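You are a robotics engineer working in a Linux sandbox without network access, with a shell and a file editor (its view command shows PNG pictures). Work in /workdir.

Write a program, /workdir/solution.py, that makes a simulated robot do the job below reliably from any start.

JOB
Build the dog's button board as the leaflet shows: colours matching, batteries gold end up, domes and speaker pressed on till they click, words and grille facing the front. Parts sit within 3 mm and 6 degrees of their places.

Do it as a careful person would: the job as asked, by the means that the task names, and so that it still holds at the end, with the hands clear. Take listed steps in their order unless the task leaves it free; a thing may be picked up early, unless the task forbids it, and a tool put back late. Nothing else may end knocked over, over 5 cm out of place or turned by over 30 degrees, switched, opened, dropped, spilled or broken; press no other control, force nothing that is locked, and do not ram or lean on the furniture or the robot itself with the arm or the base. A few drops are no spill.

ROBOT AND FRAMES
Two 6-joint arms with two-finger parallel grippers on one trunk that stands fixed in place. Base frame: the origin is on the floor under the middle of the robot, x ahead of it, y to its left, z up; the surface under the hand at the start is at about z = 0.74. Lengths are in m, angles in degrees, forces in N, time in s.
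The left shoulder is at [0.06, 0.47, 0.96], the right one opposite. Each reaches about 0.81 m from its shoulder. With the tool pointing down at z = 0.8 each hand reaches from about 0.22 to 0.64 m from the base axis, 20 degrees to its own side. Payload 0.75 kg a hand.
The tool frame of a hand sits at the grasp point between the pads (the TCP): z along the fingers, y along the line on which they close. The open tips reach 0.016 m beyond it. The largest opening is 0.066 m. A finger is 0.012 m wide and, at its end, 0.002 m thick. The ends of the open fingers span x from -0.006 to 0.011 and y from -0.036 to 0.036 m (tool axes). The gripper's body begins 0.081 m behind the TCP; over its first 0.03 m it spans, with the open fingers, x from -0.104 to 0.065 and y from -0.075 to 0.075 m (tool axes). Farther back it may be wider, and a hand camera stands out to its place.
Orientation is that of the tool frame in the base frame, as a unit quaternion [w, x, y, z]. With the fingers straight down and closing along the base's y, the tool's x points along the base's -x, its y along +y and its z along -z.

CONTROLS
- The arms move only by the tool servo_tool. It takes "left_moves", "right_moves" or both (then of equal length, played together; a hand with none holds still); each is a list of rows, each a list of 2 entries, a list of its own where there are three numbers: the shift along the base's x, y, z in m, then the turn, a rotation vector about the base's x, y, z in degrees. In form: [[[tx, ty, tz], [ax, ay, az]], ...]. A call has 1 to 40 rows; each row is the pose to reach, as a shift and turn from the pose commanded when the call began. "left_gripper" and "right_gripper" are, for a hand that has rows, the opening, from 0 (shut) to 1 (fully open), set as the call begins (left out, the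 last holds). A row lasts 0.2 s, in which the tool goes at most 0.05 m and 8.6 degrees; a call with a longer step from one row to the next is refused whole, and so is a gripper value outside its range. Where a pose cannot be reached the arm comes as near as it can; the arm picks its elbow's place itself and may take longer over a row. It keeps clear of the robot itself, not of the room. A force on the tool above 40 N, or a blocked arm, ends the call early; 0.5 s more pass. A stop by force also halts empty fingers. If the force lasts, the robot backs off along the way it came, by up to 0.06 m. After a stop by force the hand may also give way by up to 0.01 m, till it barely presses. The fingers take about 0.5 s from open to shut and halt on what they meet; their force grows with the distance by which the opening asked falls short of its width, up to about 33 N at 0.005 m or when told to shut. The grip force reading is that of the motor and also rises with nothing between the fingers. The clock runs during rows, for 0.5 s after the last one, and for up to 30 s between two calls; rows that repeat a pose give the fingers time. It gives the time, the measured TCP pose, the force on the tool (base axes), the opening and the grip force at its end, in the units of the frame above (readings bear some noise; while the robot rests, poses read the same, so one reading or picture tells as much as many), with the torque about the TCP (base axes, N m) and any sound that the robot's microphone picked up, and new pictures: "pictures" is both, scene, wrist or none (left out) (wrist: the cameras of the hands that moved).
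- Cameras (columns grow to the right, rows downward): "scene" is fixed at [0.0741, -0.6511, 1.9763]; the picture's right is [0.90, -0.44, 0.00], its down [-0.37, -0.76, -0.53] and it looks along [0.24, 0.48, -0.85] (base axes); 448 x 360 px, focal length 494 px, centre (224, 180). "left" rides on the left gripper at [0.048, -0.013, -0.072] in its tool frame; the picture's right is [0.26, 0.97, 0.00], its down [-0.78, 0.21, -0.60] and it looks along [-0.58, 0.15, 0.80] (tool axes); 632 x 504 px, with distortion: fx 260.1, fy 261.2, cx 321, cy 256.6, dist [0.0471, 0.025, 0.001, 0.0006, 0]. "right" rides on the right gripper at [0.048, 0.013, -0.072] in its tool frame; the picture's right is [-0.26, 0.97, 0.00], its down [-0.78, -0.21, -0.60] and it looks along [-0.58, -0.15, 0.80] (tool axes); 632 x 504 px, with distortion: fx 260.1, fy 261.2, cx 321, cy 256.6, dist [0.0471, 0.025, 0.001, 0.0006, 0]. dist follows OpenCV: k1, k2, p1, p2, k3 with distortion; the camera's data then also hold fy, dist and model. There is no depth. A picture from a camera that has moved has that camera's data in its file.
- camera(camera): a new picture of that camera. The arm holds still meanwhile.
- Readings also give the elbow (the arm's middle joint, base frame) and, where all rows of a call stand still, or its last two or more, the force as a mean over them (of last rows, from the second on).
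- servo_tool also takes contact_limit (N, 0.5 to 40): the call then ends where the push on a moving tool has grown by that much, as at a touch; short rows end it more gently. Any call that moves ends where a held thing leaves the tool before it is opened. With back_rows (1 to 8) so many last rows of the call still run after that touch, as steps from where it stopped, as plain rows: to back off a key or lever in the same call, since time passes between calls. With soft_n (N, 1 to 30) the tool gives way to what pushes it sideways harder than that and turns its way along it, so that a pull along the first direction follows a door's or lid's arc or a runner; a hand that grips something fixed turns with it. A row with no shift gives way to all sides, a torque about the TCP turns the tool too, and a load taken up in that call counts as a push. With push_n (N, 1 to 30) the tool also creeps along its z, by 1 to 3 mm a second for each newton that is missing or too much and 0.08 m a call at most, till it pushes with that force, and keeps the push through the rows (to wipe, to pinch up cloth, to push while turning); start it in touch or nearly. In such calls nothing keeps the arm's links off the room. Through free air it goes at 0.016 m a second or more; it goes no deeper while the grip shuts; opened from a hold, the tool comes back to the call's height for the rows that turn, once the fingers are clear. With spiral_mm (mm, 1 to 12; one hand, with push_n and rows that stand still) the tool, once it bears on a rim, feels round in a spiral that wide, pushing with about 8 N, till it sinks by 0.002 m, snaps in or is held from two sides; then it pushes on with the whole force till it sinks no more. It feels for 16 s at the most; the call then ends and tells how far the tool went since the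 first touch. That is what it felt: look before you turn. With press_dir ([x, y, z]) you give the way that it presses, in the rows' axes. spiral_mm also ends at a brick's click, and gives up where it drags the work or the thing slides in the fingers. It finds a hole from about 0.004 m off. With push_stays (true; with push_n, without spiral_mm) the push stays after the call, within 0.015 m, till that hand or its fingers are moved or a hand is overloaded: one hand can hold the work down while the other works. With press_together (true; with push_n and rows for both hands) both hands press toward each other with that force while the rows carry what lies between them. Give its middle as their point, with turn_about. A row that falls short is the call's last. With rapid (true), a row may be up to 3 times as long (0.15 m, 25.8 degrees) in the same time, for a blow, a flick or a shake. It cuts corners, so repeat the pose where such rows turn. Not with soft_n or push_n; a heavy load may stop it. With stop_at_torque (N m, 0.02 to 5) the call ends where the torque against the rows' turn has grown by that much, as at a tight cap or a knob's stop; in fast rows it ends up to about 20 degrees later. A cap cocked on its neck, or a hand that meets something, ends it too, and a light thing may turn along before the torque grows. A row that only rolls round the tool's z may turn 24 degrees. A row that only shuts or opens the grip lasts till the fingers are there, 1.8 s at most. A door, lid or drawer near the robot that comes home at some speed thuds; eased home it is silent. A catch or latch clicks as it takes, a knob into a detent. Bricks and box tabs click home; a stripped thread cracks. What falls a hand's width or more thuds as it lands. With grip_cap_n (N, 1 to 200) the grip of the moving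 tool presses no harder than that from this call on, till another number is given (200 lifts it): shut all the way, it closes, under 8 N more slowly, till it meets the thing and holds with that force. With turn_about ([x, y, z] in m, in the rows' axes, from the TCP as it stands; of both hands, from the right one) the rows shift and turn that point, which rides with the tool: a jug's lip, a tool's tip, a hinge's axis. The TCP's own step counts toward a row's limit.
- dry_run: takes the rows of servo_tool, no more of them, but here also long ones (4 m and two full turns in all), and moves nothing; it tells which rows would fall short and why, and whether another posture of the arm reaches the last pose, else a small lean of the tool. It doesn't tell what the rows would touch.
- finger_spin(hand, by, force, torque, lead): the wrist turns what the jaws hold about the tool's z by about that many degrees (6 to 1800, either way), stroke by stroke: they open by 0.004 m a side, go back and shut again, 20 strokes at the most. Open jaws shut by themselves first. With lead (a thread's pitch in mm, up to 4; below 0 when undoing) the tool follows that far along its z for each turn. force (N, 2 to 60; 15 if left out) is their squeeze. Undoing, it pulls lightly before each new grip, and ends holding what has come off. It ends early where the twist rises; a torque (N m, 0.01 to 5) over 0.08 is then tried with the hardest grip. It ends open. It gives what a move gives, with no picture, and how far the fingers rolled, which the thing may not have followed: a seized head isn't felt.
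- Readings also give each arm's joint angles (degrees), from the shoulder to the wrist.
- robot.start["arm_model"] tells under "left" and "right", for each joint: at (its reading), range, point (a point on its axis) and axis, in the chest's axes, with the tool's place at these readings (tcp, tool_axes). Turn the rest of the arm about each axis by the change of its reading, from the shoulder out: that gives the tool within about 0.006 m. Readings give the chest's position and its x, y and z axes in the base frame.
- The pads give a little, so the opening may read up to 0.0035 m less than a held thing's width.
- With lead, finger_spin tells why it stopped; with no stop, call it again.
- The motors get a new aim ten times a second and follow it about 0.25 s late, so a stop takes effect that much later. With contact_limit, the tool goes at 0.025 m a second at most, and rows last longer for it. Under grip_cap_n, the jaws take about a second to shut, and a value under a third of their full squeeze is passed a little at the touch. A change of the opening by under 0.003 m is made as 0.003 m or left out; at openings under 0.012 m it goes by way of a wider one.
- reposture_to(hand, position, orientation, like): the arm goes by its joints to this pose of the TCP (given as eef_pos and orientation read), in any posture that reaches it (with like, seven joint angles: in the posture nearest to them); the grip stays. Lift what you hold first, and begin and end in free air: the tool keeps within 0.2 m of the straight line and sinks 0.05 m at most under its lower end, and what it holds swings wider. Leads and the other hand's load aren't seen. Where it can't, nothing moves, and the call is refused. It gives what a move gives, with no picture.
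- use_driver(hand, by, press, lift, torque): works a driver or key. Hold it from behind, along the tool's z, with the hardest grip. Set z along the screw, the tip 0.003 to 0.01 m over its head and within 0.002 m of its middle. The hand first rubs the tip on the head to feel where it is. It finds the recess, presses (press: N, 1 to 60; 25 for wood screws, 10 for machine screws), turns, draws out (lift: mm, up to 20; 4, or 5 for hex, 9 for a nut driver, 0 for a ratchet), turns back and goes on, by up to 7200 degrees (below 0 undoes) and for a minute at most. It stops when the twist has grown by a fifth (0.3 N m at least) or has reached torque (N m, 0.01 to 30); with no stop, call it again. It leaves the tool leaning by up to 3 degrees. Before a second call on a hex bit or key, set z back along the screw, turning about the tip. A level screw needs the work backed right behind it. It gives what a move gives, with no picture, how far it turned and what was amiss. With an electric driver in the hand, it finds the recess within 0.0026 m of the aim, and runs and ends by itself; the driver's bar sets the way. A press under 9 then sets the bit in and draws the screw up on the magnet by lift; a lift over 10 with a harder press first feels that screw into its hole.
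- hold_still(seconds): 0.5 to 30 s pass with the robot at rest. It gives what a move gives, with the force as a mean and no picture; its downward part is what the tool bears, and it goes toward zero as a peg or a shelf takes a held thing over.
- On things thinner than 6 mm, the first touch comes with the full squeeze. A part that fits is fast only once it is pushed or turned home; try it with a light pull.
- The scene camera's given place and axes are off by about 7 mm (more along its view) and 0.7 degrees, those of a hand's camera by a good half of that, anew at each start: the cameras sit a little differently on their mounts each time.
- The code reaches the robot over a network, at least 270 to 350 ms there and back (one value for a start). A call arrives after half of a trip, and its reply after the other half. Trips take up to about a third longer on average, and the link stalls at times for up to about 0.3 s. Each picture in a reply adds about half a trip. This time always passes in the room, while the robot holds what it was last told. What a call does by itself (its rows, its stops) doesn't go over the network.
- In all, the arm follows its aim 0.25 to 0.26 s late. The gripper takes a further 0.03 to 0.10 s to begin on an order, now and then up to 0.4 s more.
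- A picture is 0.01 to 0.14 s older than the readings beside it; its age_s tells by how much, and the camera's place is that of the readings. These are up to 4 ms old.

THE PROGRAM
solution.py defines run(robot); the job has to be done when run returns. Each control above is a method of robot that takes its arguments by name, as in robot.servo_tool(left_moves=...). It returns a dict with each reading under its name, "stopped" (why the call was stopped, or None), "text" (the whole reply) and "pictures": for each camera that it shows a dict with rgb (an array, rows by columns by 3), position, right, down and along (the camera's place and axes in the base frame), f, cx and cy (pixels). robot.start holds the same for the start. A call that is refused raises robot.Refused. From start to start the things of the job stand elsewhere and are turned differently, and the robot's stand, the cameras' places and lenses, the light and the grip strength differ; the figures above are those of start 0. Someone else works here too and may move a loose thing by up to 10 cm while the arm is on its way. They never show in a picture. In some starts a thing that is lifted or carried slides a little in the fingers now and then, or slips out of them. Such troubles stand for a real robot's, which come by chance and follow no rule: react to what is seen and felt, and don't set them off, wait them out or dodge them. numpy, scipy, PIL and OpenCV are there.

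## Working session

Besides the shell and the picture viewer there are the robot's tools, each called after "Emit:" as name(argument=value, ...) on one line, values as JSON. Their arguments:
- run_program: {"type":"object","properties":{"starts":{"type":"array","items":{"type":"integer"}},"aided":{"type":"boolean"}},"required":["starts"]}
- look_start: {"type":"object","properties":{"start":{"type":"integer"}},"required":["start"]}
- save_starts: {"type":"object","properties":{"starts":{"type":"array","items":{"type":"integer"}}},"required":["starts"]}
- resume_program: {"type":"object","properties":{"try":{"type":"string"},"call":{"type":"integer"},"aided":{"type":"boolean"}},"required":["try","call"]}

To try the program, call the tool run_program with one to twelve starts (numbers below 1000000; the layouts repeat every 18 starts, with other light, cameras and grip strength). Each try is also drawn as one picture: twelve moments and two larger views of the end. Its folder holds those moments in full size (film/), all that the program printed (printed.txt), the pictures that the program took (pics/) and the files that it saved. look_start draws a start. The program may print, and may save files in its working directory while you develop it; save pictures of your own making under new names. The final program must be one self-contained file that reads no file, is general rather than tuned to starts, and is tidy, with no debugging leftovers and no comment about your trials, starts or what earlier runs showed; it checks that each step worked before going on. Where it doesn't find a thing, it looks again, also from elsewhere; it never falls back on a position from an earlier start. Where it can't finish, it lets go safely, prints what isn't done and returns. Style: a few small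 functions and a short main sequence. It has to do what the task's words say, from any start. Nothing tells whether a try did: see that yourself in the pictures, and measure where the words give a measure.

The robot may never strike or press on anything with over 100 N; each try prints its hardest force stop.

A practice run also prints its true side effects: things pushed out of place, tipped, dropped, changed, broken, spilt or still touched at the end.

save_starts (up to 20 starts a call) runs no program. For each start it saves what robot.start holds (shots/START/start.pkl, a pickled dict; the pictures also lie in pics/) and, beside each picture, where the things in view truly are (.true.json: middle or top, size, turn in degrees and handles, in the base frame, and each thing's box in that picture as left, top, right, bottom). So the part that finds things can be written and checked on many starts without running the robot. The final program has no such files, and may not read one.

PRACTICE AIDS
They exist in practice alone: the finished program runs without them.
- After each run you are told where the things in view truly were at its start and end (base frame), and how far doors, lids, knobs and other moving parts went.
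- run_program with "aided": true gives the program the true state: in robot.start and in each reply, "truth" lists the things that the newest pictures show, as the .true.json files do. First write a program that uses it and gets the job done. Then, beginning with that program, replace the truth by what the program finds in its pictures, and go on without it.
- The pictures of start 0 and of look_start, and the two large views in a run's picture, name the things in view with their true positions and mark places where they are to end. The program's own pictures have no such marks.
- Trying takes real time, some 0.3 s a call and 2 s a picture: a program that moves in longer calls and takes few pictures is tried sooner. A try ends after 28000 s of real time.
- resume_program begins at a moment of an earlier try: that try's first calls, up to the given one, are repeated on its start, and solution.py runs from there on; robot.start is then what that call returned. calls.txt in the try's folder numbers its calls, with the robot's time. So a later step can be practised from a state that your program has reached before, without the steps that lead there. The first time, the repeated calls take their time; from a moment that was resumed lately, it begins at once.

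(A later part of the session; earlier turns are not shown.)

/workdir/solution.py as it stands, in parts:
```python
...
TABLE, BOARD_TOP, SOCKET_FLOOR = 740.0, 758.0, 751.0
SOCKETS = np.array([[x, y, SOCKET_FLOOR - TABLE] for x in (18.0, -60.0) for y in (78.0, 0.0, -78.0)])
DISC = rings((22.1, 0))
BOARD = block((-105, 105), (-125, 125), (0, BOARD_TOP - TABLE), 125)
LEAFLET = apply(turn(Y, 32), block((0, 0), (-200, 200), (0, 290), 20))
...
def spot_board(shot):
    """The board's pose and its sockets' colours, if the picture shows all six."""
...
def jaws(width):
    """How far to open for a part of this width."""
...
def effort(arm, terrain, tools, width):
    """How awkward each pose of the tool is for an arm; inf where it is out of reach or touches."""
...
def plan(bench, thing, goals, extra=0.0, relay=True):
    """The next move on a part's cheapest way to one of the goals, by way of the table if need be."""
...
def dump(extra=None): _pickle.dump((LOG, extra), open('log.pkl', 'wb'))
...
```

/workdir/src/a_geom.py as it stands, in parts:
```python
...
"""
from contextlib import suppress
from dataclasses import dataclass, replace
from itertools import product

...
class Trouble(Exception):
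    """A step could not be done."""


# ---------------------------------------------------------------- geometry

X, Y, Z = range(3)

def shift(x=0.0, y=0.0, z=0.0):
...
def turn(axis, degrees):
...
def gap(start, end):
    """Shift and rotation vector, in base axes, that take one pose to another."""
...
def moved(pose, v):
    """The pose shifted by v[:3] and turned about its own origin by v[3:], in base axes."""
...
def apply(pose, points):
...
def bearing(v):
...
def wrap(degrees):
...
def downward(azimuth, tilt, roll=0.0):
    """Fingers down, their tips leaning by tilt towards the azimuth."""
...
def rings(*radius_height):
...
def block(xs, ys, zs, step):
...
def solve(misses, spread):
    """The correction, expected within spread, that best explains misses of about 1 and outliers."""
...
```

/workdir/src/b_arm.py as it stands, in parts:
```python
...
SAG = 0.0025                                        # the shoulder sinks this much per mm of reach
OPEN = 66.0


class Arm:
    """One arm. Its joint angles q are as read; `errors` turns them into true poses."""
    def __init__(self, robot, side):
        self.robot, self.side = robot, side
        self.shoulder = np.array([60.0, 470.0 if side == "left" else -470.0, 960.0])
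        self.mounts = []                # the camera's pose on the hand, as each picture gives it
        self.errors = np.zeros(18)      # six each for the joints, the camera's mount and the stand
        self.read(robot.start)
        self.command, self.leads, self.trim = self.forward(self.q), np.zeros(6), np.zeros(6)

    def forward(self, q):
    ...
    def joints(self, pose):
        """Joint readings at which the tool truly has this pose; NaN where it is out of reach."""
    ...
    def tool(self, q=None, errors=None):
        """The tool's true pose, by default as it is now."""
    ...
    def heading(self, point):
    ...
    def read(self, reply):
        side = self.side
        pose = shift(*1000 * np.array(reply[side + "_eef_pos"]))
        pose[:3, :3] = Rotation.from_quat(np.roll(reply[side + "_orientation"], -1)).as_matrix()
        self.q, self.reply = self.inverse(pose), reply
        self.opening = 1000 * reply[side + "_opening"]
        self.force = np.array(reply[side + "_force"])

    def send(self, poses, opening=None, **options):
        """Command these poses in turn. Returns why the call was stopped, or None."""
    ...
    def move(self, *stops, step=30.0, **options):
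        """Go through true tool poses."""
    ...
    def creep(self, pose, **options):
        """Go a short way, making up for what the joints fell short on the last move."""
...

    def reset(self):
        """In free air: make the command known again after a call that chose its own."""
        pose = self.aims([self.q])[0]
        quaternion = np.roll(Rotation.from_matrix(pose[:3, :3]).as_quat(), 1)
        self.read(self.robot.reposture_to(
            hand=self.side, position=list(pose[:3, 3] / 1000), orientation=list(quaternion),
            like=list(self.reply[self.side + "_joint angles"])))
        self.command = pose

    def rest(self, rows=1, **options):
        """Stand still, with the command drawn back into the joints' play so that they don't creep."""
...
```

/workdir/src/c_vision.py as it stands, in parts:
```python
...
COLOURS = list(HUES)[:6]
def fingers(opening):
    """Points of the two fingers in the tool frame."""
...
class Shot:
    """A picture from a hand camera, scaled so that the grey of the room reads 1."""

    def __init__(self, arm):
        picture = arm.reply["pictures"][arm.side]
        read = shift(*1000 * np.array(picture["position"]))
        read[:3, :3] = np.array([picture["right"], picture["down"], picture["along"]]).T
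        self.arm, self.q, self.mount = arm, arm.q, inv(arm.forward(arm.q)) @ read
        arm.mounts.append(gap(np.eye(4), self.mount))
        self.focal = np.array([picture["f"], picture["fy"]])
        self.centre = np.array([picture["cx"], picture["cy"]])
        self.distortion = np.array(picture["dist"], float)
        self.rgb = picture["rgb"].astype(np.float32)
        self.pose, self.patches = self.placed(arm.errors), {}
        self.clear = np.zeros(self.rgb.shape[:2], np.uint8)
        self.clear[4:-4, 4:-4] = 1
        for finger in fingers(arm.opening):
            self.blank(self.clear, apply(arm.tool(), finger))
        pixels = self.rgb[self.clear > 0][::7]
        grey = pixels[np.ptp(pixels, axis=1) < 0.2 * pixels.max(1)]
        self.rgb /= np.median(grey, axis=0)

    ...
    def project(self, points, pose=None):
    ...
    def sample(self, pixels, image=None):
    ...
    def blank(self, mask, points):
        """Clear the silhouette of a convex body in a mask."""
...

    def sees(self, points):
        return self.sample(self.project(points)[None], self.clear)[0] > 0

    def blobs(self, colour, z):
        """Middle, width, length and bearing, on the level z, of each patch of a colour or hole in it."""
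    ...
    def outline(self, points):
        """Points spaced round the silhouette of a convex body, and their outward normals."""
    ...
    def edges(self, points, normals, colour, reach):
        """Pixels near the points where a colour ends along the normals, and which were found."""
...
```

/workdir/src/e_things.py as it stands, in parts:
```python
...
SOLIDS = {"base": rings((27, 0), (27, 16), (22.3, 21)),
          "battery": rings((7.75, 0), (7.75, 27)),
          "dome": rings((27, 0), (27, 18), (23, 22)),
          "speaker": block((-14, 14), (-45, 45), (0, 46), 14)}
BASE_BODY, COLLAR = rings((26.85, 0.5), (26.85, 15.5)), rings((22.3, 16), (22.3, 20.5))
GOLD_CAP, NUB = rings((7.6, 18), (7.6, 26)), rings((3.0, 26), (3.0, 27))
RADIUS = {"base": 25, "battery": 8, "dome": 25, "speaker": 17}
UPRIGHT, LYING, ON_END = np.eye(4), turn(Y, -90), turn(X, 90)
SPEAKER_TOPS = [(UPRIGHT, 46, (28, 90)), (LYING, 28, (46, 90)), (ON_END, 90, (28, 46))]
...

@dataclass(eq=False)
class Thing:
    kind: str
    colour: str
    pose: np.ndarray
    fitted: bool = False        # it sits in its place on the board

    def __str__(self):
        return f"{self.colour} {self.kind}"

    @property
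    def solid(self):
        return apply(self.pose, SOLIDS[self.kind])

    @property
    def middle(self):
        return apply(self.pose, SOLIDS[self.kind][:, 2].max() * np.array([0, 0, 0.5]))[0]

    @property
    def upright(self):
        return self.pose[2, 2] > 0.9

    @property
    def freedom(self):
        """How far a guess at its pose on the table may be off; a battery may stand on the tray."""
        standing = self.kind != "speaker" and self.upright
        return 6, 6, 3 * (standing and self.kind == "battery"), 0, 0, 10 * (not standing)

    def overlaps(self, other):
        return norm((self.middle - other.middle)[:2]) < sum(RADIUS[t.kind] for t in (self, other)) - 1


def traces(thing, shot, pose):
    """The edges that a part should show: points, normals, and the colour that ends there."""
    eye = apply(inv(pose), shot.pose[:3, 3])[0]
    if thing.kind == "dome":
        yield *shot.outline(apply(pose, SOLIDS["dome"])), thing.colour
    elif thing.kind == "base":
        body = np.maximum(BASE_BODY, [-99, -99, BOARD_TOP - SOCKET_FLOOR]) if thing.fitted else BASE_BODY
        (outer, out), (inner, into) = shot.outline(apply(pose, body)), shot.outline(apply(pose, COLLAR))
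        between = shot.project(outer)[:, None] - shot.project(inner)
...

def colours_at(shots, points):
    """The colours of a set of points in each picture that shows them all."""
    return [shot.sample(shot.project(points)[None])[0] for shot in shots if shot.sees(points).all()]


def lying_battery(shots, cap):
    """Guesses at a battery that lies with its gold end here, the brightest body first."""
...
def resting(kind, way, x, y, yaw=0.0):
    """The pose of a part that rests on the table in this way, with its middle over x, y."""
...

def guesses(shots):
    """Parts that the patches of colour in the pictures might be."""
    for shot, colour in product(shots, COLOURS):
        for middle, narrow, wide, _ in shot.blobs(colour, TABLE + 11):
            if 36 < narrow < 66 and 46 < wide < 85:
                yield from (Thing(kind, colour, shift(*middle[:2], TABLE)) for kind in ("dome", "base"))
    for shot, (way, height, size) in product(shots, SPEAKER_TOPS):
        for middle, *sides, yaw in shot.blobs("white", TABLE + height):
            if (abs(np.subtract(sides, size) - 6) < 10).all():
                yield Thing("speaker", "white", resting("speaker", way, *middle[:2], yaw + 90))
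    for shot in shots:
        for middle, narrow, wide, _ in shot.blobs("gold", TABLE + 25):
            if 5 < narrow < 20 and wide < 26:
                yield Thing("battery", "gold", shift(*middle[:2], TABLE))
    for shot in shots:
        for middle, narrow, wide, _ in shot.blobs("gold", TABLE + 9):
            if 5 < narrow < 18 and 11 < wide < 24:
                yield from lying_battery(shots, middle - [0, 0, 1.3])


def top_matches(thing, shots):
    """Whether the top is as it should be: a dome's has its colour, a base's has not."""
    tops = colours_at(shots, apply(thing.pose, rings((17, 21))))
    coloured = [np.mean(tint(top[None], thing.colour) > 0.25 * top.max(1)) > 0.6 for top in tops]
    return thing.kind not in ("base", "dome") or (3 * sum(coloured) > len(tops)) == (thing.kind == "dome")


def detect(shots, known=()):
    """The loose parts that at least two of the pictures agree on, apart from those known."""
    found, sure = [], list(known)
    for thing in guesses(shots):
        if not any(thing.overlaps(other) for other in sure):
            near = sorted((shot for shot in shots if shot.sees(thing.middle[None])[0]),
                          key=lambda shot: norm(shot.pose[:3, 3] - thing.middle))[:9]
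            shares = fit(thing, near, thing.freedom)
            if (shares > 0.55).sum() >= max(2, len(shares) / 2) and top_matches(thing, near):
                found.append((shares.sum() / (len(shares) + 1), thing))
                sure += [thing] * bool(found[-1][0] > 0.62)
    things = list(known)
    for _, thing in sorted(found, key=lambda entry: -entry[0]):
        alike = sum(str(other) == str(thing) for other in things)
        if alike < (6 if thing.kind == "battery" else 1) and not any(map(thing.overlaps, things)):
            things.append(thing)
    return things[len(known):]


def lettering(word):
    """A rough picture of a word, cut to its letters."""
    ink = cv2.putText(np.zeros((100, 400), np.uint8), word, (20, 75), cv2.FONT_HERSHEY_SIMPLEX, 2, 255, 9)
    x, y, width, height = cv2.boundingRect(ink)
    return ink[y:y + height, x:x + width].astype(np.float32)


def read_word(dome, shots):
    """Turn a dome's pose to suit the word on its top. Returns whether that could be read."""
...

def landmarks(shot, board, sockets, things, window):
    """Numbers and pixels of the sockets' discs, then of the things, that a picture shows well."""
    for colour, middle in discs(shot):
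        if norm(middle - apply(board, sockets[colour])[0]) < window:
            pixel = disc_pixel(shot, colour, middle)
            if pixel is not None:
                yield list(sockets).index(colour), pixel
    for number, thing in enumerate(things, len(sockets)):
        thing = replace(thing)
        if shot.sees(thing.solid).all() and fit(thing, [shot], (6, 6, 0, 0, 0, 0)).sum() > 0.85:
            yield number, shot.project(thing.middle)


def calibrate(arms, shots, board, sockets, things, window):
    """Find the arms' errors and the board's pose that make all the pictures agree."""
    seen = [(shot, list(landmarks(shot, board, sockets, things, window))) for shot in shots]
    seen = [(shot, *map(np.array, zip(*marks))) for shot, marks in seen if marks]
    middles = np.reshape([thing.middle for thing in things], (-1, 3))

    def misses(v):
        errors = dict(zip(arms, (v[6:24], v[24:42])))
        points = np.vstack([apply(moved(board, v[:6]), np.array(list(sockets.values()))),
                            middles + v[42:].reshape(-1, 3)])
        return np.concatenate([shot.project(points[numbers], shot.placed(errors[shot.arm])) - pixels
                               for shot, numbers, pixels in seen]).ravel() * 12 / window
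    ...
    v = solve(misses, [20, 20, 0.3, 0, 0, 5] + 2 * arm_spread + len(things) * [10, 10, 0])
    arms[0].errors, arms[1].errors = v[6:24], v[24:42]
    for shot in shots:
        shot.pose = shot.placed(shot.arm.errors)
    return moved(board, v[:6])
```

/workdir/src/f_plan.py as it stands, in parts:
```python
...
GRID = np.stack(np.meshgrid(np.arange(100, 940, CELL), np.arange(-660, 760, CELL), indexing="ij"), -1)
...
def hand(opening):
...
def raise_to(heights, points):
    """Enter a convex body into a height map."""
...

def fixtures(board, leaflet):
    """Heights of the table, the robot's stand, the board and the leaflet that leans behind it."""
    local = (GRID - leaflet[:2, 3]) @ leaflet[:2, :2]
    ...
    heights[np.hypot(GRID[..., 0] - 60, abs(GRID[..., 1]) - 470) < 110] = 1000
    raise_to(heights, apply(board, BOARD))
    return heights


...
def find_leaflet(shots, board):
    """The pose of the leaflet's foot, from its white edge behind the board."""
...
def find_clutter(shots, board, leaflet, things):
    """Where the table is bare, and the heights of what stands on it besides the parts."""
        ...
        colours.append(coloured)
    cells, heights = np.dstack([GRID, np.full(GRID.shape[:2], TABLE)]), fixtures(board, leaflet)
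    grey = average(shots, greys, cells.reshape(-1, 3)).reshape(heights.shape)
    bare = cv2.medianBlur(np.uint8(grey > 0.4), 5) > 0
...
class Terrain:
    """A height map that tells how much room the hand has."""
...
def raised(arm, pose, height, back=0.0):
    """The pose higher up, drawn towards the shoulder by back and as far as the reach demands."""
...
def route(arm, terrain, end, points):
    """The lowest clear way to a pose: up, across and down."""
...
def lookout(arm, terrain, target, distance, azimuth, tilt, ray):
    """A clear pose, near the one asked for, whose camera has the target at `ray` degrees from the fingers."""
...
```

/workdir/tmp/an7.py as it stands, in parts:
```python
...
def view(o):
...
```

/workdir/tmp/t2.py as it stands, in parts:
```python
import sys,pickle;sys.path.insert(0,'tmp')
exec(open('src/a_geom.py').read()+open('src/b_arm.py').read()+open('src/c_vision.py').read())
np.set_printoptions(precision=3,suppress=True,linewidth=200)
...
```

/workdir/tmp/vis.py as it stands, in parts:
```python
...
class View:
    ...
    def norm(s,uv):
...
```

View /workdir/tmp/a.png

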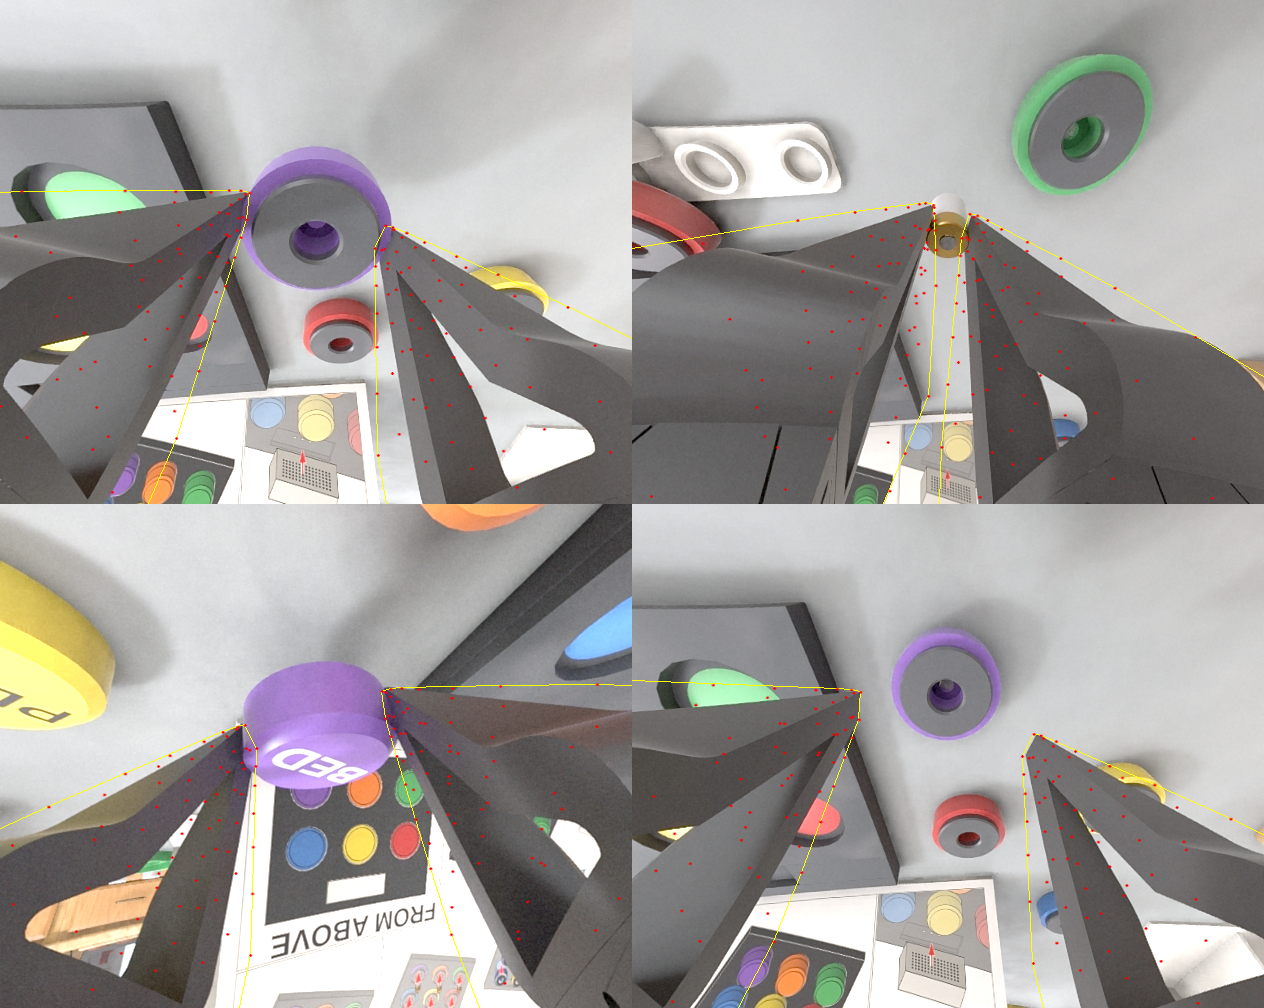

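```bash
cd /workdir; cp -r src tmp/src_ctx3; python3 - <<'E'
import re
def sub(path, old, new):
    s=open(path).read(); assert s.count(old)==1,(path,old,s.count(old)); open(path,'w').write(s.replace(old,new))

sub('src/a_geom.py','from contextlib import suppress\n','from contextlib import suppress\nfrom copy import copy\n')

# ---- arm
sub('src/b_arm.py','OPEN = 66.0\n','STIFFNESS = np.array([43, 265, 227, 30, 100, 10])   # N m per radian\nOPEN = 66.0\n')
sub('src/b_arm.py','''        self.read(robot.start)
''','''        self.clicks = 0
        self.read(robot.start)
''')
sub('src/b_arm.py','''        self.force = np.array(reply[side + "_force"])
''','''        self.force = np.array(reply[side + "_force"])
        self.clicks += any(sound in str(reply.get("heard")) for sound in ("snap", "click"))
''')
sub('src/b_arm.py','''    def reset(self):
        """In free air: make the command known again after a call that chose its own."""''','''    def push(self, newtons, **options):
        """Bear straight down: the soft joints are driven the way that such a force bends them."""
        levers = (self.forward(self.q + np.eye(6) / 100) - self.forward(self.q))[:, :3, 3]
        way = -levers.T @ (levers[:, Z] / STIFFNESS)
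        self.send([self.command] * 10, push_n=newtons, press_dir=list(way / norm(way)), **options)
        self.reset()

    def reset(self):
        """Ease off, and make the command known again after a call that chose its own."""''')

# ---- vision
sub('src/c_vision.py','for finger in fingers(arm.opening):','for finger in fingers(arm.opening + 2):')
sub('src/c_vision.py','''    def sees(self, points):''','''    def without(self, points):
        """The same picture with a convex body left out."""
        shot = copy(self)
        shot.clear = self.clear.copy()
        self.blank(shot.clear, points)
        return shot

    def sees(self, points):''')

# ---- things
s=open('src/e_things.py').read()
a=s.index('@dataclass(eq=False)');b=s.index('def colours_at')
s=s[:a]+'''@dataclass(eq=False)
class Thing:
    kind: str
    colour: str
    pose: np.ndarray
    known: bool = False         # its word or grille has been seen
    clicked: bool = False
    fitted: bool = False        # it is home in its place on the board

    def __str__(self):
        return f"{self.colour} {self.kind}"

    @property
    def solid(self):
        return apply(self.pose, SOLIDS[self.kind])

    @property
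    def middle(self):
        return apply(self.pose, SOLIDS[self.kind][:, 2].max() * np.array([0, 0, 0.5]))[0]

    @property
    def upright(self):
        return self.pose[2, 2] > 0.9

    @property
    def perched(self):
        return self.solid[:, 2].min() > SOCKET_FLOOR - 2

    @property
    def freedom(self):
        """How far a guess at its pose may be off; a battery may stand on the tray."""
        standing = self.kind != "speaker" and self.upright
        height, lean = (5, 6) if self.perched else (3 * (standing and self.kind == "battery"), 0)
        return np.array([6, 6, height, lean, lean, 10 * (not standing)])

    def overlaps(self, other):
        near = norm((self.middle - other.middle)[:2]) < sum(RADIUS[t.kind] for t in (self, other)) - 1
        return near and (self.kind == other.kind or not (self.perched and other.fitted))

    def traces(self, shot, pose):
        """The edges that it should show at a pose: points, normals, and the colour that ends there."""
        eye = apply(inv(pose), shot.pose[:3, 3])[0]
        if self.kind == "dome":
            points, normals = shot.outline(apply(pose, SOLIDS["dome"]))
            own = apply(inv(pose), points)[:, 2] > (2 if self.fitted else -1)
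            yield points[own], normals[own], self.colour
        elif self.kind == "base":
            body = np.maximum(BASE_BODY, [-99, -99, BOARD_TOP - SOCKET_FLOOR]) if self.fitted else BASE_BODY
            (outer, out), (inner, into) = shot.outline(apply(pose, body)), shot.outline(apply(pose, COLLAR))
            between = shot.project(outer)[:, None] - shot.project(inner)
            beyond, within = (between * into).sum(2).max(1) > 2.5, (between * out[:, None]).sum(2).min(0) > 2.5
            yield outer[beyond], out[beyond], self.colour
            yield inner[within], -into[within], self.colour
        elif self.kind == "battery":
            yield *shot.outline(apply(pose, GOLD_CAP)), "gold"
            if eye[2] > 0.5 * norm(eye):
                points, normals = shot.outline(apply(pose, NUB))
                yield points[::2], -normals[::2], "gold"
            elif not self.fitted:
                points, normals = shot.outline(apply(pose, SOLIDS["battery"]))
                bare = apply(inv(pose), points)[:, 2] < 16
                yield points[bare], normals[bare], "white"
        else:
            box = SOLIDS["speaker"]
            for axis in (X, Y, Z):
                side = np.clip(eye[axis], box[:, axis].min(), box[:, axis].max())
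                if abs(eye[axis] - side) > 0.2 * norm(eye):
                    points, normals = shot.outline(apply(pose, box[box[:, axis] == side]))
                    high = points[:, 2] > apply(pose, box)[:, 2].min() + 12
                    yield points[high], normals[high], "white"


def fit(thing, shots, spread, reach=6):
    """Move a thing's pose onto the edges in the pictures. Returns the share of them met in each."""
    start, shares = thing.pose, []
    for reach in (reach, 3, 2):
        seen, pose = [], thing.pose
        for shot in shots:
            parts = [(points, normals, *shot.edges(points, normals, colour, reach))
                     for points, normals, colour in thing.traces(shot, pose) if len(points)]
            points, normals, pixels, found = map(np.concatenate, zip(*parts))
            visible = shot.sees(points)
            if visible.sum() > min(len(points) / 2, 40):
                keep = found & visible
                seen.append((shot, apply(inv(pose), points[keep]), normals[keep], pixels[keep], visible.sum()))
        if sum(len(entry[1]) for entry in seen) < max(12, 0.3 * sum(entry[-1] for entry in seen)):
            return np.zeros(len(seen))

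        def misses(pose):
            return [((shot.project(apply(pose, points)) - pixels) * normals).sum(1)
                    for shot, points, normals, pixels, _ in seen]

        thing.pose = moved(start, solve(lambda v: np.concatenate(misses(moved(start, v))) / (reach / 3), spread))
        shares = [(abs(miss) < 1.2).sum() / entry[-1] for miss, entry in zip(misses(thing.pose), seen)]
    return np.array(shares)


def nearest(shots, thing):
    """The closest pictures that have a thing's place in view."""
    showing = [shot for shot in shots if shot.sees(thing.middle[None])[0]]
    return sorted(showing, key=lambda shot: norm(shot.pose[:3, 3] - thing.middle))[:9]


'''+s[b:]
a=s.index('def guesses(shots)');b=s.index('def top_matches')
s=s[:a]+'''def guesses(shots, floor):
    """Parts resting at the level of floor that the patches of colour in the pictures might be."""
    for shot, colour in product(shots, COLOURS):
        for middle, narrow, wide, _ in shot.blobs(colour, floor + 11):
            if 36 < narrow < 66 and 46 < wide < 85:
                yield from (Thing(kind, colour, shift(*middle[:2], floor)) for kind in ("dome", "base"))
    for shot, (way, height, size) in product(shots, SPEAKER_TOPS):
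        for middle, *sides, yaw in shot.blobs("white", floor + height):
            if (abs(np.subtract(sides, size) - 6) < 10).all():
                yield Thing("speaker", "white", shift(z=floor - TABLE) @ resting("speaker", way, *middle[:2], yaw + 90))
    for shot in shots:
        for middle, narrow, wide, _ in shot.blobs("gold", floor + 25):
            if 5 < narrow < 20 and wide < 26:
                yield Thing("battery", "gold", shift(*middle[:2], floor))
    for shot in shots:
        for middle, narrow, wide, _ in shot.blobs("gold", floor + 9):
            if 5 < narrow < 18 and 11 < wide < 24:
                yield from lying_battery(shots, middle - [0, 0, 1.3])


'''+s[b:]
a=s.index('def detect(');b=s.index('def lettering')
s=s[:a]+'''def wanted(thing, things):
    """Whether a thing could be one of the kit's parts that are not yet among the things."""
    alike = sum(str(other) == str(thing) for other in things)
    return alike < (6 if thing.kind == "battery" else 1) and not any(map(thing.overlaps, things))


def detect(shots, candidates, known):
    """The known things, and those of the candidates that at least two pictures agree on."""
    found, sure = [], list(known)
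    for thing in candidates:
        if wanted(thing, known) and not any(map(thing.overlaps, sure)):
            near = nearest(shots, thing)
            shares = fit(thing, near, thing.freedom)
            if (shares > 0.55).sum() >= max(2, len(shares) / 2) and top_matches(thing, near):
                found.append((shares.sum() / (len(shares) + 1), thing))
                sure += [thing] * bool(found[-1][0] > 0.62)
    things = list(known)
    for _, thing in sorted(found, key=lambda entry: -entry[0]):
        things += [thing] * wanted(thing, things)
    return things


'''+s[b:]
s=s.replace('''def landmarks(''','''def read_grille(speaker, shots):
    """Turn the speaker's pose to suit the grille, high on its front. Returns whether that was seen."""
    flips = shift(z=23) @ np.array([UPRIGHT, turn(X, 180), turn(Y, 180), turn(Z, 180)]) @ shift(z=-23)
    face = block((-14, -14), (-32, 32), (6, 40), 0.5)
    for shot, pose in product(shots, speaker.pose @ flips):
        eye = apply(inv(pose), shot.pose[:3, 3])[0] - [-14, 0, 23]
        if -eye[0] > 0.3 * norm(eye) and shot.sees(apply(pose, face)).mean() > 0.9:
            light = shot.sample(shot.project(apply(pose, face))[None])[0].mean(1).reshape(129, 69)
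            ripple = abs(light / cv2.blur(light, (1, 19)) - 1)
            low, middle, high = (np.median(ripple[:, k:k + 14].mean(1)) for k in (0, 27, 54))
            if min(middle, high) > max(0.03, 2 * low):
                speaker.pose = pose
                return True
    return False


def landmarks(''')
open('src/e_things.py','w').write(s)
E
cat > src/h_bench.py <<'E'
# ---------------------------------------------------------------- the work bench

# Views for the left arm, mirrored for the right: x and y from the board, distance, azimuth, tilt, ray.
BOARD_VIEWS = [(-21, 0, 300, 40, 0, 30), (-21, 0, 260, 5, -5, 38), (-21, 0, 230, -15, 15, 8),
               (-21, 0, 250, -45, 28, 8), (-21, 0, 280, -45, -20, 40), (-21, 0, 250, -80, 20, 8),
               (-21, 0, 250, -95, 0, 36), (-21, 0, 260, -145, -15, 8)]
TABLE_VIEWS = [(-200, 40, 280, -20, -20, 12), (-190, 130, 260, 15, 5, 10), (-200, 230, 300, -10, -20, 12),
               (-190, 300, 260, 10, 0, 14), (-190, 400, 300, -25, -20, 12), (-70, 370, 280, 20, -20, 12),
               (-60, 220, 260, 0, -15, 12), (50, 250, 280, 10, 0, 10), (110, 380, 300, -20, -15, 14)]
SEATS = {"base": 0.0, "battery": 6.0, "dome": 16.0}     # a part's foot above its socket's floor
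SLOT = np.array([78.15, 0.0, SOCKET_FLOOR - TABLE])
COUNTS = {"base": 6, "battery": 6, "dome": 6, "speaker": 1}


class Board:
    """The board, its sockets by colour, and the parts fitted to it, which move with it."""

    def __init__(self, pose, sockets):
        self.pose, self.sockets, self.parts = pose, sockets, []

    def traces(self, shot, pose):
        for colour, socket in self.sockets.items():
            stack = [part for part in self.parts if part.colour == colour]
            if stack:
                yield from stack[-1].traces(shot, pose @ shift(*socket) @ shift(z=SEATS[stack[-1].kind]))
            else:
                yield *shot.outline(apply(pose, socket + DISC)), colour

    def follow(self, shots):
        """Keep up with the board as it slides. Returns False if the pictures show that it has gone."""
        before = self.pose
        shares = fit(self, shots, (2, 2, 0.5, 0, 0, 1), 12)
        found = max(shares, default=0) > 0.35
        self.pose = shift(z=before[2, 3] - self.pose[2, 3]) @ self.pose if found else before
        for part in self.parts:
            part.pose = self.pose @ inv(before) @ part.pose
        return found or not len(shares)

    def covers(self, thing):
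        return (abs(apply(inv(self.pose), thing.middle)[0, :2]) < BOARD[-1, :2]).all()

    def seats(self, thing):
        """The free poses in which a part would be in its place."""
        if thing.kind == "speaker":
            return self.pose[None] @ shift(*SLOT)
        taken = [part.pose[:3, 3] for part in self.parts if part.kind == thing.kind and part is not thing]
        seats = [self.pose @ shift(*socket) @ shift(z=SEATS[thing.kind])
                 for colour, socket in self.sockets.items() if thing.colour in (colour, "gold")]
        yaws = [0] if thing.kind == "dome" else range(0, 360, 10)
        return np.array([seat @ turn(Z, yaw) for seat in seats for yaw in yaws
                         if all(norm(seat[:3, 3] - place) > 20 for place in taken)])

    def seat(self, thing):
        """The seat that is nearest to a part."""
        return min(self.seats(thing), key=lambda seat: norm(gap(seat, thing.pose)))

    def holds(self, thing):
        """Whether a part is in its place."""
        miss = gap(self.seat(thing), thing.pose)
        turned = thing.kind in ("dome", "speaker") and (abs(miss[5]) > 4 or not thing.known)
        return norm(miss[:3]) < 2.5 and norm(miss[3:5]) < (8 if thing.kind == "battery" else 3.5) and not turned


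class Bench:
    """The two arms, and what is known of the table before them."""

    def __init__(self, robot):
        self.arms = [Arm(robot, side) for side in ("left", "right")]
        self.busy = set(self.arms)
        self.things, self.leaflet = [], None
        self.heights = np.full(GRID.shape[:2], TABLE + 210)
        for arm in self.arms:
            arm.reset()

    def terrain(self, *without):
        heights = self.heights.copy()
        if self.leaflet is not None:
            raise_to(heights, apply(self.board.pose, BOARD))
        for thing in self.things:
            if thing not in without:
                raise_to(heights, thing.solid)
        return Terrain(heights)

    def park(self, arm):
        home = shift(330, arm.shoulder[1], 1030) @ downward(0, 0)
        arm.move(*route(arm, self.terrain(), home, hand(OPEN)), step=40)
        self.busy.discard(arm)

    def go(self, arm, pose, terrain, points, **options):
        """Take one arm to a pose, with the other out of its way."""
        for other in self.busy - {arm}:
            self.park(other)
        self.busy.add(arm)
        arm.trim = np.zeros(6)
        arm.move(*route(arm, terrain, pose, points), step=40, **options)

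    def look(self, arm, target, distance, azimuth, tilt, ray):
        terrain = self.terrain()
        pose = lookout(arm, terrain, target, distance, azimuth, tilt, ray)
        self.go(arm, pose, terrain, hand(OPEN), opening=OPEN)
        shot = Shot(arm)
        return shot if self.leaflet is None else shot.without(apply(self.leaflet, LEAFLET))

    def tour(self, views):
        """Pictures from both hands of the places round the board."""
        shots = []
        for arm, side in zip(self.arms, (1, -1)):
            for x, y, distance, azimuth, tilt, ray in views:
                with suppress(Trouble):
                    target = apply(self.board.pose, np.array([x, side * y, 0]))[0]
                    shots.append(self.look(arm, target, distance, side * azimuth, tilt, ray))
        return shots

    def circle(self, target, distance):
        """Pictures of a place from four sides."""
        arm, shots = min(self.arms, key=lambda arm: norm(arm.shoulder - target)), []
        for swing, tilt, ray in ((0, 15, 10), (50, 0, 28), (0, -15, 10), (-50, 0, 28)):
            with suppress(Trouble):
                shots.append(self.look(arm, target, distance, arm.heading(target) + swing, tilt, ray))
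        return shots

    def find_board(self):
        for distance, y, x in product((380, 440), (70, -60, 200), (490, 400, 580)):
            with suppress(Trouble):
                found = spot_board(self.look(self.arms[0], np.array([x, y, TABLE]), distance, -15, 15, 8))
                if found:
                    return Board(*found)
        raise Trouble("the board was not found")

    def survey(self):
        """Look the table over, calibrate the arms on it, and find the parts."""
        board = self.board = self.find_board()
        self.heights = np.maximum(fixtures(board.pose @ shift(120)), TABLE + 100)
        shots = self.tour(BOARD_VIEWS + TABLE_VIEWS)
        for window in (40, 8):
            calibrate(self.arms, shots, board, [], window)
        leaflet = inv(board.pose) @ find_leaflet(shots, board.pose)
        shots = [shot.without(apply(board.pose @ leaflet, LEAFLET)) for shot in shots]
        self.things = detect(shots, guesses(shots, TABLE), [])
        calibrate(self.arms, shots, board, [thing for thing in self.things if thing.kind in ("base", "dome")], 6)
        self.leaflet = board.pose @ leaflet
        self.update(shots)
        self.bare, clutter = find_clutter(shots, board.pose, self.leaflet, self.things)
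        self.heights = np.maximum(clutter, fixtures(self.leaflet))

    def update(self, shots):
        """Bring the list of loose parts into line with new pictures."""
        self.board.follow(shots)
        for thing in [thing for thing in self.things if not thing.fitted]:
            shares = fit(thing, nearest(shots, thing), thing.freedom)
            if len(shares) > 1 and shares.max() < 0.5:
                self.things.remove(thing)
        perched = [thing for floor in (BOARD_TOP - 3, BOARD_TOP + 12) for thing in guesses(shots, floor)]
        self.things = detect(shots, [*guesses(shots, TABLE), *filter(self.board.covers, perched)], self.things)
        for thing in self.things:
            if thing.kind == "dome" and not thing.fitted:
                thing.known |= read_word(thing, nearest(shots, thing))

    def missing(self, kind):
        return COUNTS[kind] - sum(thing.kind == kind for thing in self.things)

    def search(self, kind, place):
        """Look for the missing parts of a kind: round a place first, then all over the table."""
        looks = (lambda: self.circle(place, 240), lambda: self.tour(BOARD_VIEWS[2::2] + TABLE_VIEWS))
        for look in looks:
            if self.missing(kind):
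                self.update(look())


E
python3 - <<'E'
def sub(path, old, new):
    path='/workdir/'+path
    s=open(path).read(); assert s.count(old)==1,(path,old,s.count(old)); open(path,'w').write(s.replace(old,new))
sub('src/c_vision.py','''    def __init__(self, arm):
        picture =''','''    def __init__(self, arm):
        arm.rest(pictures="wrist")
        picture =''')
sub('src/e_things.py','def landmarks(shot, board, sockets, things, window):','def landmarks(shot, board, things, window):')
sub('src/e_things.py','apply(board, sockets[colour])','apply(board.pose, board.sockets[colour])')
sub('src/e_things.py','list(sockets).index(colour)','list(board.sockets).index(colour)')
sub('src/e_things.py','enumerate(things, len(sockets))','enumerate(things, len(SOCKETS))')
sub('src/e_things.py','def calibrate(arms, shots, board, sockets, things, window):','def calibrate(arms, shots, board, things, window):')
sub('src/e_things.py','landmarks(shot, board, sockets, things, window))','landmarks(shot, board, things, window))')
sub('src/e_things.py','apply(moved(board, v[:6]), np.array(list(sockets.values())))','apply(moved(board.pose, v[:6]), SOCKETS)')
sub('src/e_things.py','''    arms[0].errors, arms[1].errors = v[6:24], v[24:42]
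''','''    board.pose, arms[0].errors, arms[1].errors = moved(board.pose, v[:6]), v[6:24], v[24:42]
''')
sub('src/e_things.py','''    return moved(board, v[:6])
''','')
sub('src/f_plan.py','''def fixtures(board, leaflet):
    """Heights of the table, the robot's stand, the board and the leaflet that leans behind it."""''','''def fixtures(leaflet):
    """Heights of the table, the robot's stand and the leaflet that leans behind the board."""''')
sub('src/f_plan.py','''    raise_to(heights, apply(board, BOARD))
    return heights
''','''    return heights
''')
sub('src/f_plan.py','''TABLE)]), fixtures(board, leaflet)
''','''TABLE)]), fixtures(leaflet)
    raise_to(heights, apply(board, BOARD))
''')
E
cat > src/i_job.py <<'E'
# ---------------------------------------------------------------- handling a part

ENTRY = {"base": 7.0, "battery": 15.0, "dome": 5.0, "speaker": 7.0}     # how far a part goes in
PUSH = {"base": 8, "battery": 12, "dome": 28, "speaker": 28}
HOVER, CLEARANCE = 45.0, 3.0
LEANS = np.array([0, 4, 7, 10, 12, 14, 17])


def recognise(thing, shot, spread):
    """Fit a part to one close picture. Returns whether it is there."""
    found = fit(thing, [shot], spread, 10).sum() > 0.5
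    if found and thing.kind == "dome":
        thing.known |= read_word(thing, [shot])
    return found


def pick(bench, thing, move):
    """Take a part up. Returns its pose in the tool frame."""
    arm = move.arm
    bench.go(arm, raised(arm, thing.pose @ move.grip, HOVER), bench.terrain(), hand(OPEN), opening=OPEN)
    before = thing.pose
    if not recognise(thing, Shot(arm), thing.freedom * [1, 1, 0, 0, 0, 1]):
        raise Lost(f"the {thing} is not where it was")
    if norm(gap(before, thing.pose)) > 8:
        raise Trouble(f"the {thing} has moved")
    grip = thing.pose @ move.grip
    for height in (28, 14, 0):
        if arm.creep(raised(arm, grip, height), opening=jaws(move.width), contact_limit=12):
            raise Lost(f"something is in the way at the {thing}")
    arm.rest(4, opening=0)
    if abs(arm.opening + 1.5 - move.width) > 3:
        raise Lost(f"the fingers missed the {thing}")
    held = inv(arm.tool()) @ thing.pose
    held[Y, 3] = inv(move.grip)[Y, 3]
    arm.move(raised(arm, grip, 30), step=12)
    return inspect(arm, thing, held, move.width, Shot(arm))


def inspect(arm, thing, held, width, shot):
    """Measure how a part lies between the fingers."""
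    thing.pose = arm.tool() @ held
    if arm.opening < width - 6:
        raise Lost(f"the {thing} slipped out")
    if recognise(thing, shot, (3, 3, 3, 3, 3, 3 * (thing.kind == "speaker" or not thing.upright))):
        return inv(arm.tool()) @ thing.pose
    return held


def carry(bench, thing, move, held):
    """Bring a held part over its target. Returns how it lies in the fingers there, and the target."""
    arm, board, target = move.arm, bench.board, shift(z=-CLEARANCE * move.final) @ move.target
    load = np.vstack([hand(move.width), apply(held, SOLIDS[thing.kind][::3])])
    above = raised(arm, target @ inv(held), ENTRY[thing.kind] * move.final + 32)
    bench.go(arm, above, bench.terrain(thing), load)
    shot, before, thing.pose = Shot(arm), board.pose, arm.tool() @ held
    if move.final:
        board.follow([shot.without(thing.solid)])
        target = board.pose @ inv(before) @ target
        if thing.colour in COLOURS:
            shot = shot.without(apply(target, rings((29, -SEATS[thing.kind]), (29, 0))))
    if arm.opening < move.width - 6 or fit(thing, [shot], np.full(6, 0.01), 3).sum() < 0.7:
        held = inspect(arm, thing, held, move.width, shot)
    return held, target


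def put(thing, move, held, target):
    """Lower a held part onto its target, feel for the seat if it meets the rim, and push it home."""
    arm, entry, goal = move.arm, ENTRY[thing.kind] * move.final, target @ inv(held)
    for height in (20, 12, 7, 3, 3, 3):
        arm.creep(raised(arm, goal, entry + height))
        if height == 3 and norm(gap(goal, arm.tool())[:2]) < 0.7:
            break
    arm.creep(shift(z=-3) @ goal, contact_limit=4)
    thing.pose, clicks = arm.tool() @ held, arm.clicks
    if arm.opening < move.width - 6:
        raise Lost(f"the {thing} slipped out")
    if move.final and thing.pose[Z, 3] - target[Z, 3] > entry - 2:
        arm.push(10, spiral_mm=5)
    if move.final and target[Z, Z] > 0.999:
        arm.push(PUSH[thing.kind])
    thing.clicked |= arm.clicks > clicks


def let_go(arm, opening):
    """Open the fingers and draw them up clear."""
    arm.reset()
    arm.rest(3, opening=opening)
    arm.move(raised(arm, arm.tool(), HOVER), step=10)


def verify(bench, thing, arm, pose, final):
    """Check with a picture that a part that was let go is at a pose, or find out how it differs."""
    arm.rest(2, opening=OPEN)
    shot, before = Shot(arm), bench.board.pose
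    thing.pose = pose
    if final:
        bench.board.follow([shot.without(1.1 * (thing.solid - thing.middle) + thing.middle)])
        thing.pose = bench.board.seat(thing)
    seated = replace(thing, fitted=final)
    spread = (1, 1, 3, 3, 3, 2 * (thing.kind == "speaker")) if final else thing.freedom * [1, 1, 0, 0, 0, 1]
    if not recognise(seated, shot, spread):
        raise Lost(f"the {thing} is not where it was put")
    thing.pose, thing.known = seated.pose, seated.known


def press(bench, thing):
    """Press on the top of a part with shut fingertips."""
    azimuth, tilt = np.array(list(product(range(-90, 91, 10), range(0, 51, 5)))).T
    top = thing.middle + thing.middle - thing.pose[:3, 3]
    tools, terrain = shift(*top) @ downward(azimuth, tilt) @ shift(-2.5, 0, -16), bench.terrain(thing)
    costs = np.array([effort(arm, terrain, tools, 0) for arm in bench.arms])
    a, k = np.unravel_index(costs.argmin(), costs.shape)
    arm = bench.arms[a]
    bench.go(arm, raised(arm, tools[k], 35), bench.terrain(), hand(OPEN), opening=0)
    clicks = arm.clicks
    for height in (22, 12, 6):
        arm.creep(raised(arm, tools[k], height))
    arm.creep(shift(z=-4) @ tools[k], contact_limit=4)
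    arm.push(30)
    thing.clicked |= arm.clicks > clicks
    arm.move(raised(arm, arm.tool(), HOVER - 12), step=10)
    verify(bench, thing, arm, thing.pose, True)


def face_speaker(bench, speaker):
    """Look at the speaker's broad faces until its grille is seen."""
    if abs(speaker.pose[Z, X]) > 0.7:
        speaker.known = read_grille(speaker, bench.circle(speaker.middle, 170))
        return
    arms = sorted(bench.arms, key=lambda arm: norm(arm.shoulder - speaker.middle))
    for arm, side in product(arms, (1, -1)):
        with suppress(Trouble):
            if not speaker.known:
                shot = bench.look(arm, speaker.middle, 150, bearing(side * speaker.pose[:3, X]), 5, 40)
                fit(speaker, [shot], speaker.freedom / 3)
                speaker.known = read_grille(speaker, [shot])


# ---------------------------------------------------------------- the job

def next_move(bench, thing):
    goals, extra = shift(z=CLEARANCE) @ bench.board.seats(thing), 0.0
    if thing.kind == "speaker":     # where the slot is far off, it goes in leaning towards the robot
        goals, extra = goals @ shift(-14, 0, 4) @ turn(Y, -LEANS) @ shift(14, 0, -4), (LEANS > 0) + LEANS / 4
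    return plan(bench, thing, goals, extra)


def advance(bench, thing, move):
    """Take a part one move nearer to being home."""
    board = bench.board
    if not board.holds(thing):
        held, target = carry(bench, thing, move, pick(bench, thing, move))
        put(thing, move, held, target)
        let_go(move.arm, jaws(move.width))
        verify(bench, thing, move.arm, target, move.final)
    if thing.kind in ("dome", "speaker") and board.holds(thing) and not thing.clicked:
        press(bench, thing)
    if board.holds(thing) and (thing.clicked or thing.kind in ("base", "battery")):
        thing.fitted, thing.pose = True, board.seat(thing)
        board.parts.append(thing)


def fit_all(bench, kind):
    """Fit the parts of one kind, the most awkward first."""
    thing, place = None, bench.board.pose[:3, 3]
    for _ in range(3 * COUNTS[kind] + 6):
        bench.search(kind, place)
        loose = [other for other in bench.things if other.kind == kind and not other.fitted]
        if kind == "speaker" and loose and not loose[0].known:
            face_speaker(bench, loose[0])
        moves = {other: next_move(bench, other) for other in loose}
        possible = [other for other in loose if moves[other].cost < np.inf or bench.board.holds(other)]
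        if not possible:
            break
        thing = thing if thing in possible else max(possible, key=lambda other: moves[other].cost)
        try:
            advance(bench, thing, moves[thing])
        except Trouble as trouble:
            print(trouble)
            for arm in bench.busy:
                let_go(arm, max(arm.opening, jaws(moves[thing].width)))
            if isinstance(trouble, Lost):
                place = np.r_[thing.middle[:2], TABLE]
                bench.things.remove(thing)
    if sum(part.kind == kind for part in bench.board.parts) < COUNTS[kind]:
        raise Trouble(f"not every {kind} could be fitted")


def run(robot):
    bench = Bench(robot)
    try:
        bench.survey()
        for kind in COUNTS:
            fit_all(bench, kind)
    except Trouble as trouble:
        print("Not done:", trouble)
    for arm in list(bench.busy):
        bench.park(arm)
E
python3 - <<'E'
p='/workdir/src/a_geom.py';s=open(p).read()
s=s.replace('''    """A step could not be done."""
''','''    """A step could not be done."""


class Lost(Trouble):
    """A part is not where it should be."""
''');open(p,'w').write(s)
E
sed -i 's/\[a-h\]_/[a-i]_/g' build.sh tmp/off.py
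cat > src/dev_log.py <<'E'


# ================= development wrapper (not part of the final program)
import pickle as _pickle, time as _time, traceback as _tb
_f = open('dbg.txt', 'w')
np.set_printoptions(precision=1, suppress=True, linewidth=220)
def dbg(*a): _f.write(' '.join(str(x) for x in a) + '\n'); _f.flush()
LOG, STATES, _B = [], [], []
class Spy:
    def __init__(s, robot): s.r = robot; s.start = robot.start; s.Refused = robot.Refused; LOG.append(('start', {}, robot.start))
    def __getattr__(s, n):
        def f(**kw):
            o = getattr(s.r, n)(**kw); c = dict(o)
            c['pictures'] = {k: {**p, 'rgb': cv2.imencode('.png', p['rgb'], [cv2.IMWRITE_PNG_COMPRESSION, 1])[1]} for k, p in (o.get('pictures') or {}).items()}
            LOG.append((n, kw, c))
            if o.get('heard'): dbg('      heard', len(LOG) - 1, o['heard'])
            return o
        return f
def _state(b):
    return dict(k=len(LOG) - 1, arms=[{k: copy(v) for k, v in a.__dict__.items() if k not in ('robot', 'reply')} for a in b.arms], busy=[a.side for a in b.busy],
                things=[dict(t.__dict__) for t in b.things], board=b.board.pose, sockets=b.board.sockets, leaflet=b.leaflet)
def _truth(thing):
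    for n, kw, o in LOG[::-1]:
        if o.get('pictures'):
            T = [t for t in o.get('truth') or [] if thing.kind in t['name'] and (thing.kind in ('battery', 'speaker') or thing.colour in t['name'])]
            B = [t for t in o.get('truth') or [] if t['name'] == 'button board']
            if not T: return ''
            t = min(T, key=lambda t: norm(np.array(t['centre']) * 1000 - thing.middle)); y = lambda t: [v for k, v in t.items() if 'yaw' in k or 'turn' in k]
            return f"true {np.array(t['centre']) * 1000} {y(t)} board {np.array(B[0]['centre']) * 1000 if B else ''} {y(B[0]) if B else ''}"
def _wrap(owner, name, after=None, before=None):
    old = owner[name] if isinstance(owner, dict) else getattr(owner, name)
    def new(*a, **k):
        s = before(*a, **k) if before else None
        r = old(*a, **k)
        if after: after(s, r, *a, **k)
        return r
    owner.__setitem__(name, new) if isinstance(owner, dict) else setattr(owner, name, new)
_G, _V = globals(), [False]
def _desc(a, T):
    az = bearing(T[:3, 1]) - 90; tilt = np.degrees(np.arctan2(T[:2, 2] @ [np.cos(np.radians(az)), np.sin(np.radians(az))], -T[2, 2]))
    return f'({T[0,3]:.0f},{T[1,3]:.0f}) az{wrap(az):.0f} t{tilt:.0f} J3 {a.joints(T)[2]:.0f}'
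def _adv(b, t, m):
    STATES.append(_state(b)); _V[0] = True
    dbg('##', len(LOG) - 1, t, m.arm.side, _desc(m.arm, t.pose @ m.grip), '->', _desc(m.arm, m.target @ m.grip), 'FINAL' if m.final else 'stage', round(m.cost, 1), 'lean', np.degrees(np.arccos(min(m.target[2, 2], 1))).round(), 'cpu', round(_time.process_time()))
_wrap(_G, 'advance', lambda s, r, b, t, m: dbg('   => fitted', t.fitted, 'clicked', t.clicked), _adv)
_wrap(_G, 'fit', lambda s, r, t, shots, *a: _V[0] and dbg('    fit', len(LOG) - 1, 'board' if isinstance(t, Board) else t, np.round(r * 100), gap(s, t.pose)), lambda t, *a: t.pose)
_wrap(_G, 'read_word', lambda s, r, t, shots: _V[0] and dbg('    word', r, gap(s, t.pose)[5].round(1)), lambda t, *a: t.pose)
_wrap(_G, 'read_grille', lambda s, r, t, shots: dbg('    grille', len(LOG) - 1, r, t.pose[:3, 0], t.pose[:3, 2]))
_wrap(_G, 'verify', lambda s, r, b, t, arm, pose, final: dbg('    verify', len(LOG) - 1, gap(b.board.seat(t) if final else pose, t.pose), _truth(t)))
_wrap(Arm, 'creep', lambda s, r, a, pose, **k: dbg('    creep', len(LOG) - 1, gap(pose, a.tool()), 'F', a.force, 'open', round(a.opening, 1), 'STOP' * bool(r), k.get('contact_limit', '')))
def _push(s, r, a, n, **k):
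    o = LOG[-2][2]; h = a.heading(s[:3, 3]); R = turn(Z, -h)[:3, :3]
    dbg('    SPIRAL' if k else '    push', len(LOG) - 2, n, 'went', gap(s, a.tool()), 'in tool', s[:3, :3].T @ gap(s, a.tool())[:3], 'Frad', R @ o[a.side + '_force'], 'dt', round(o['clock'] - LOG[-3][2]['clock'], 1), (o['stopped'] or '')[28:80])
_wrap(Arm, 'push', _push, lambda a, *x, **k: a.tool())
def _upd(b, shots): _V[0] = False
_wrap(Bench, 'update', lambda s, r, b, shots: dbg('  update', len(LOG) - 1, len(shots), [sum(t.kind == k for t in b.things) for k in SOLIDS], [(str(t), t.middle, t.pose[2, 2].round(2)) for t in b.things if not t.fitted and (t.perched or not t.upright)], 'cpu', round(_time.process_time())), _upd)
_wrap(Bench, '__init__', lambda s, r, b, robot: _B.append(b))
_print = print
def print(*a): _print(*a); dbg('!!', len(LOG) - 1, *a)
_run = run
def run(robot):
    try: _run(Spy(robot))
    except Exception: print('CRASH', _tb.format_exc()[-900:])
    finally:
        b = _B[0]; STATES.append(_state(b))
        _pickle.dump((LOG, dict(states=STATES, heights=b.heights, bare=getattr(b, 'bare', None))), open('log.pkl', 'wb'))
        _print('fitted', [sum(t.kind == k and t.fitted for t in b.things) for k in SOLIDS], 'calls', len(LOG))
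E
./build.sh dev_log && python3 -m pyflakes solution.py 2>/dev/null | head; wc -l src/[a-i]_*.py
```

```text
  102 src/a_geom.py
  151 src/b_arm.py
  135 src/c_vision.py
   51 src/d_board.py
  273 src/e_things.py
  145 src/f_plan.py
  100 src/g_moves.py
  169 src/h_bench.py
  198 src/i_job.py
 1324 total
```

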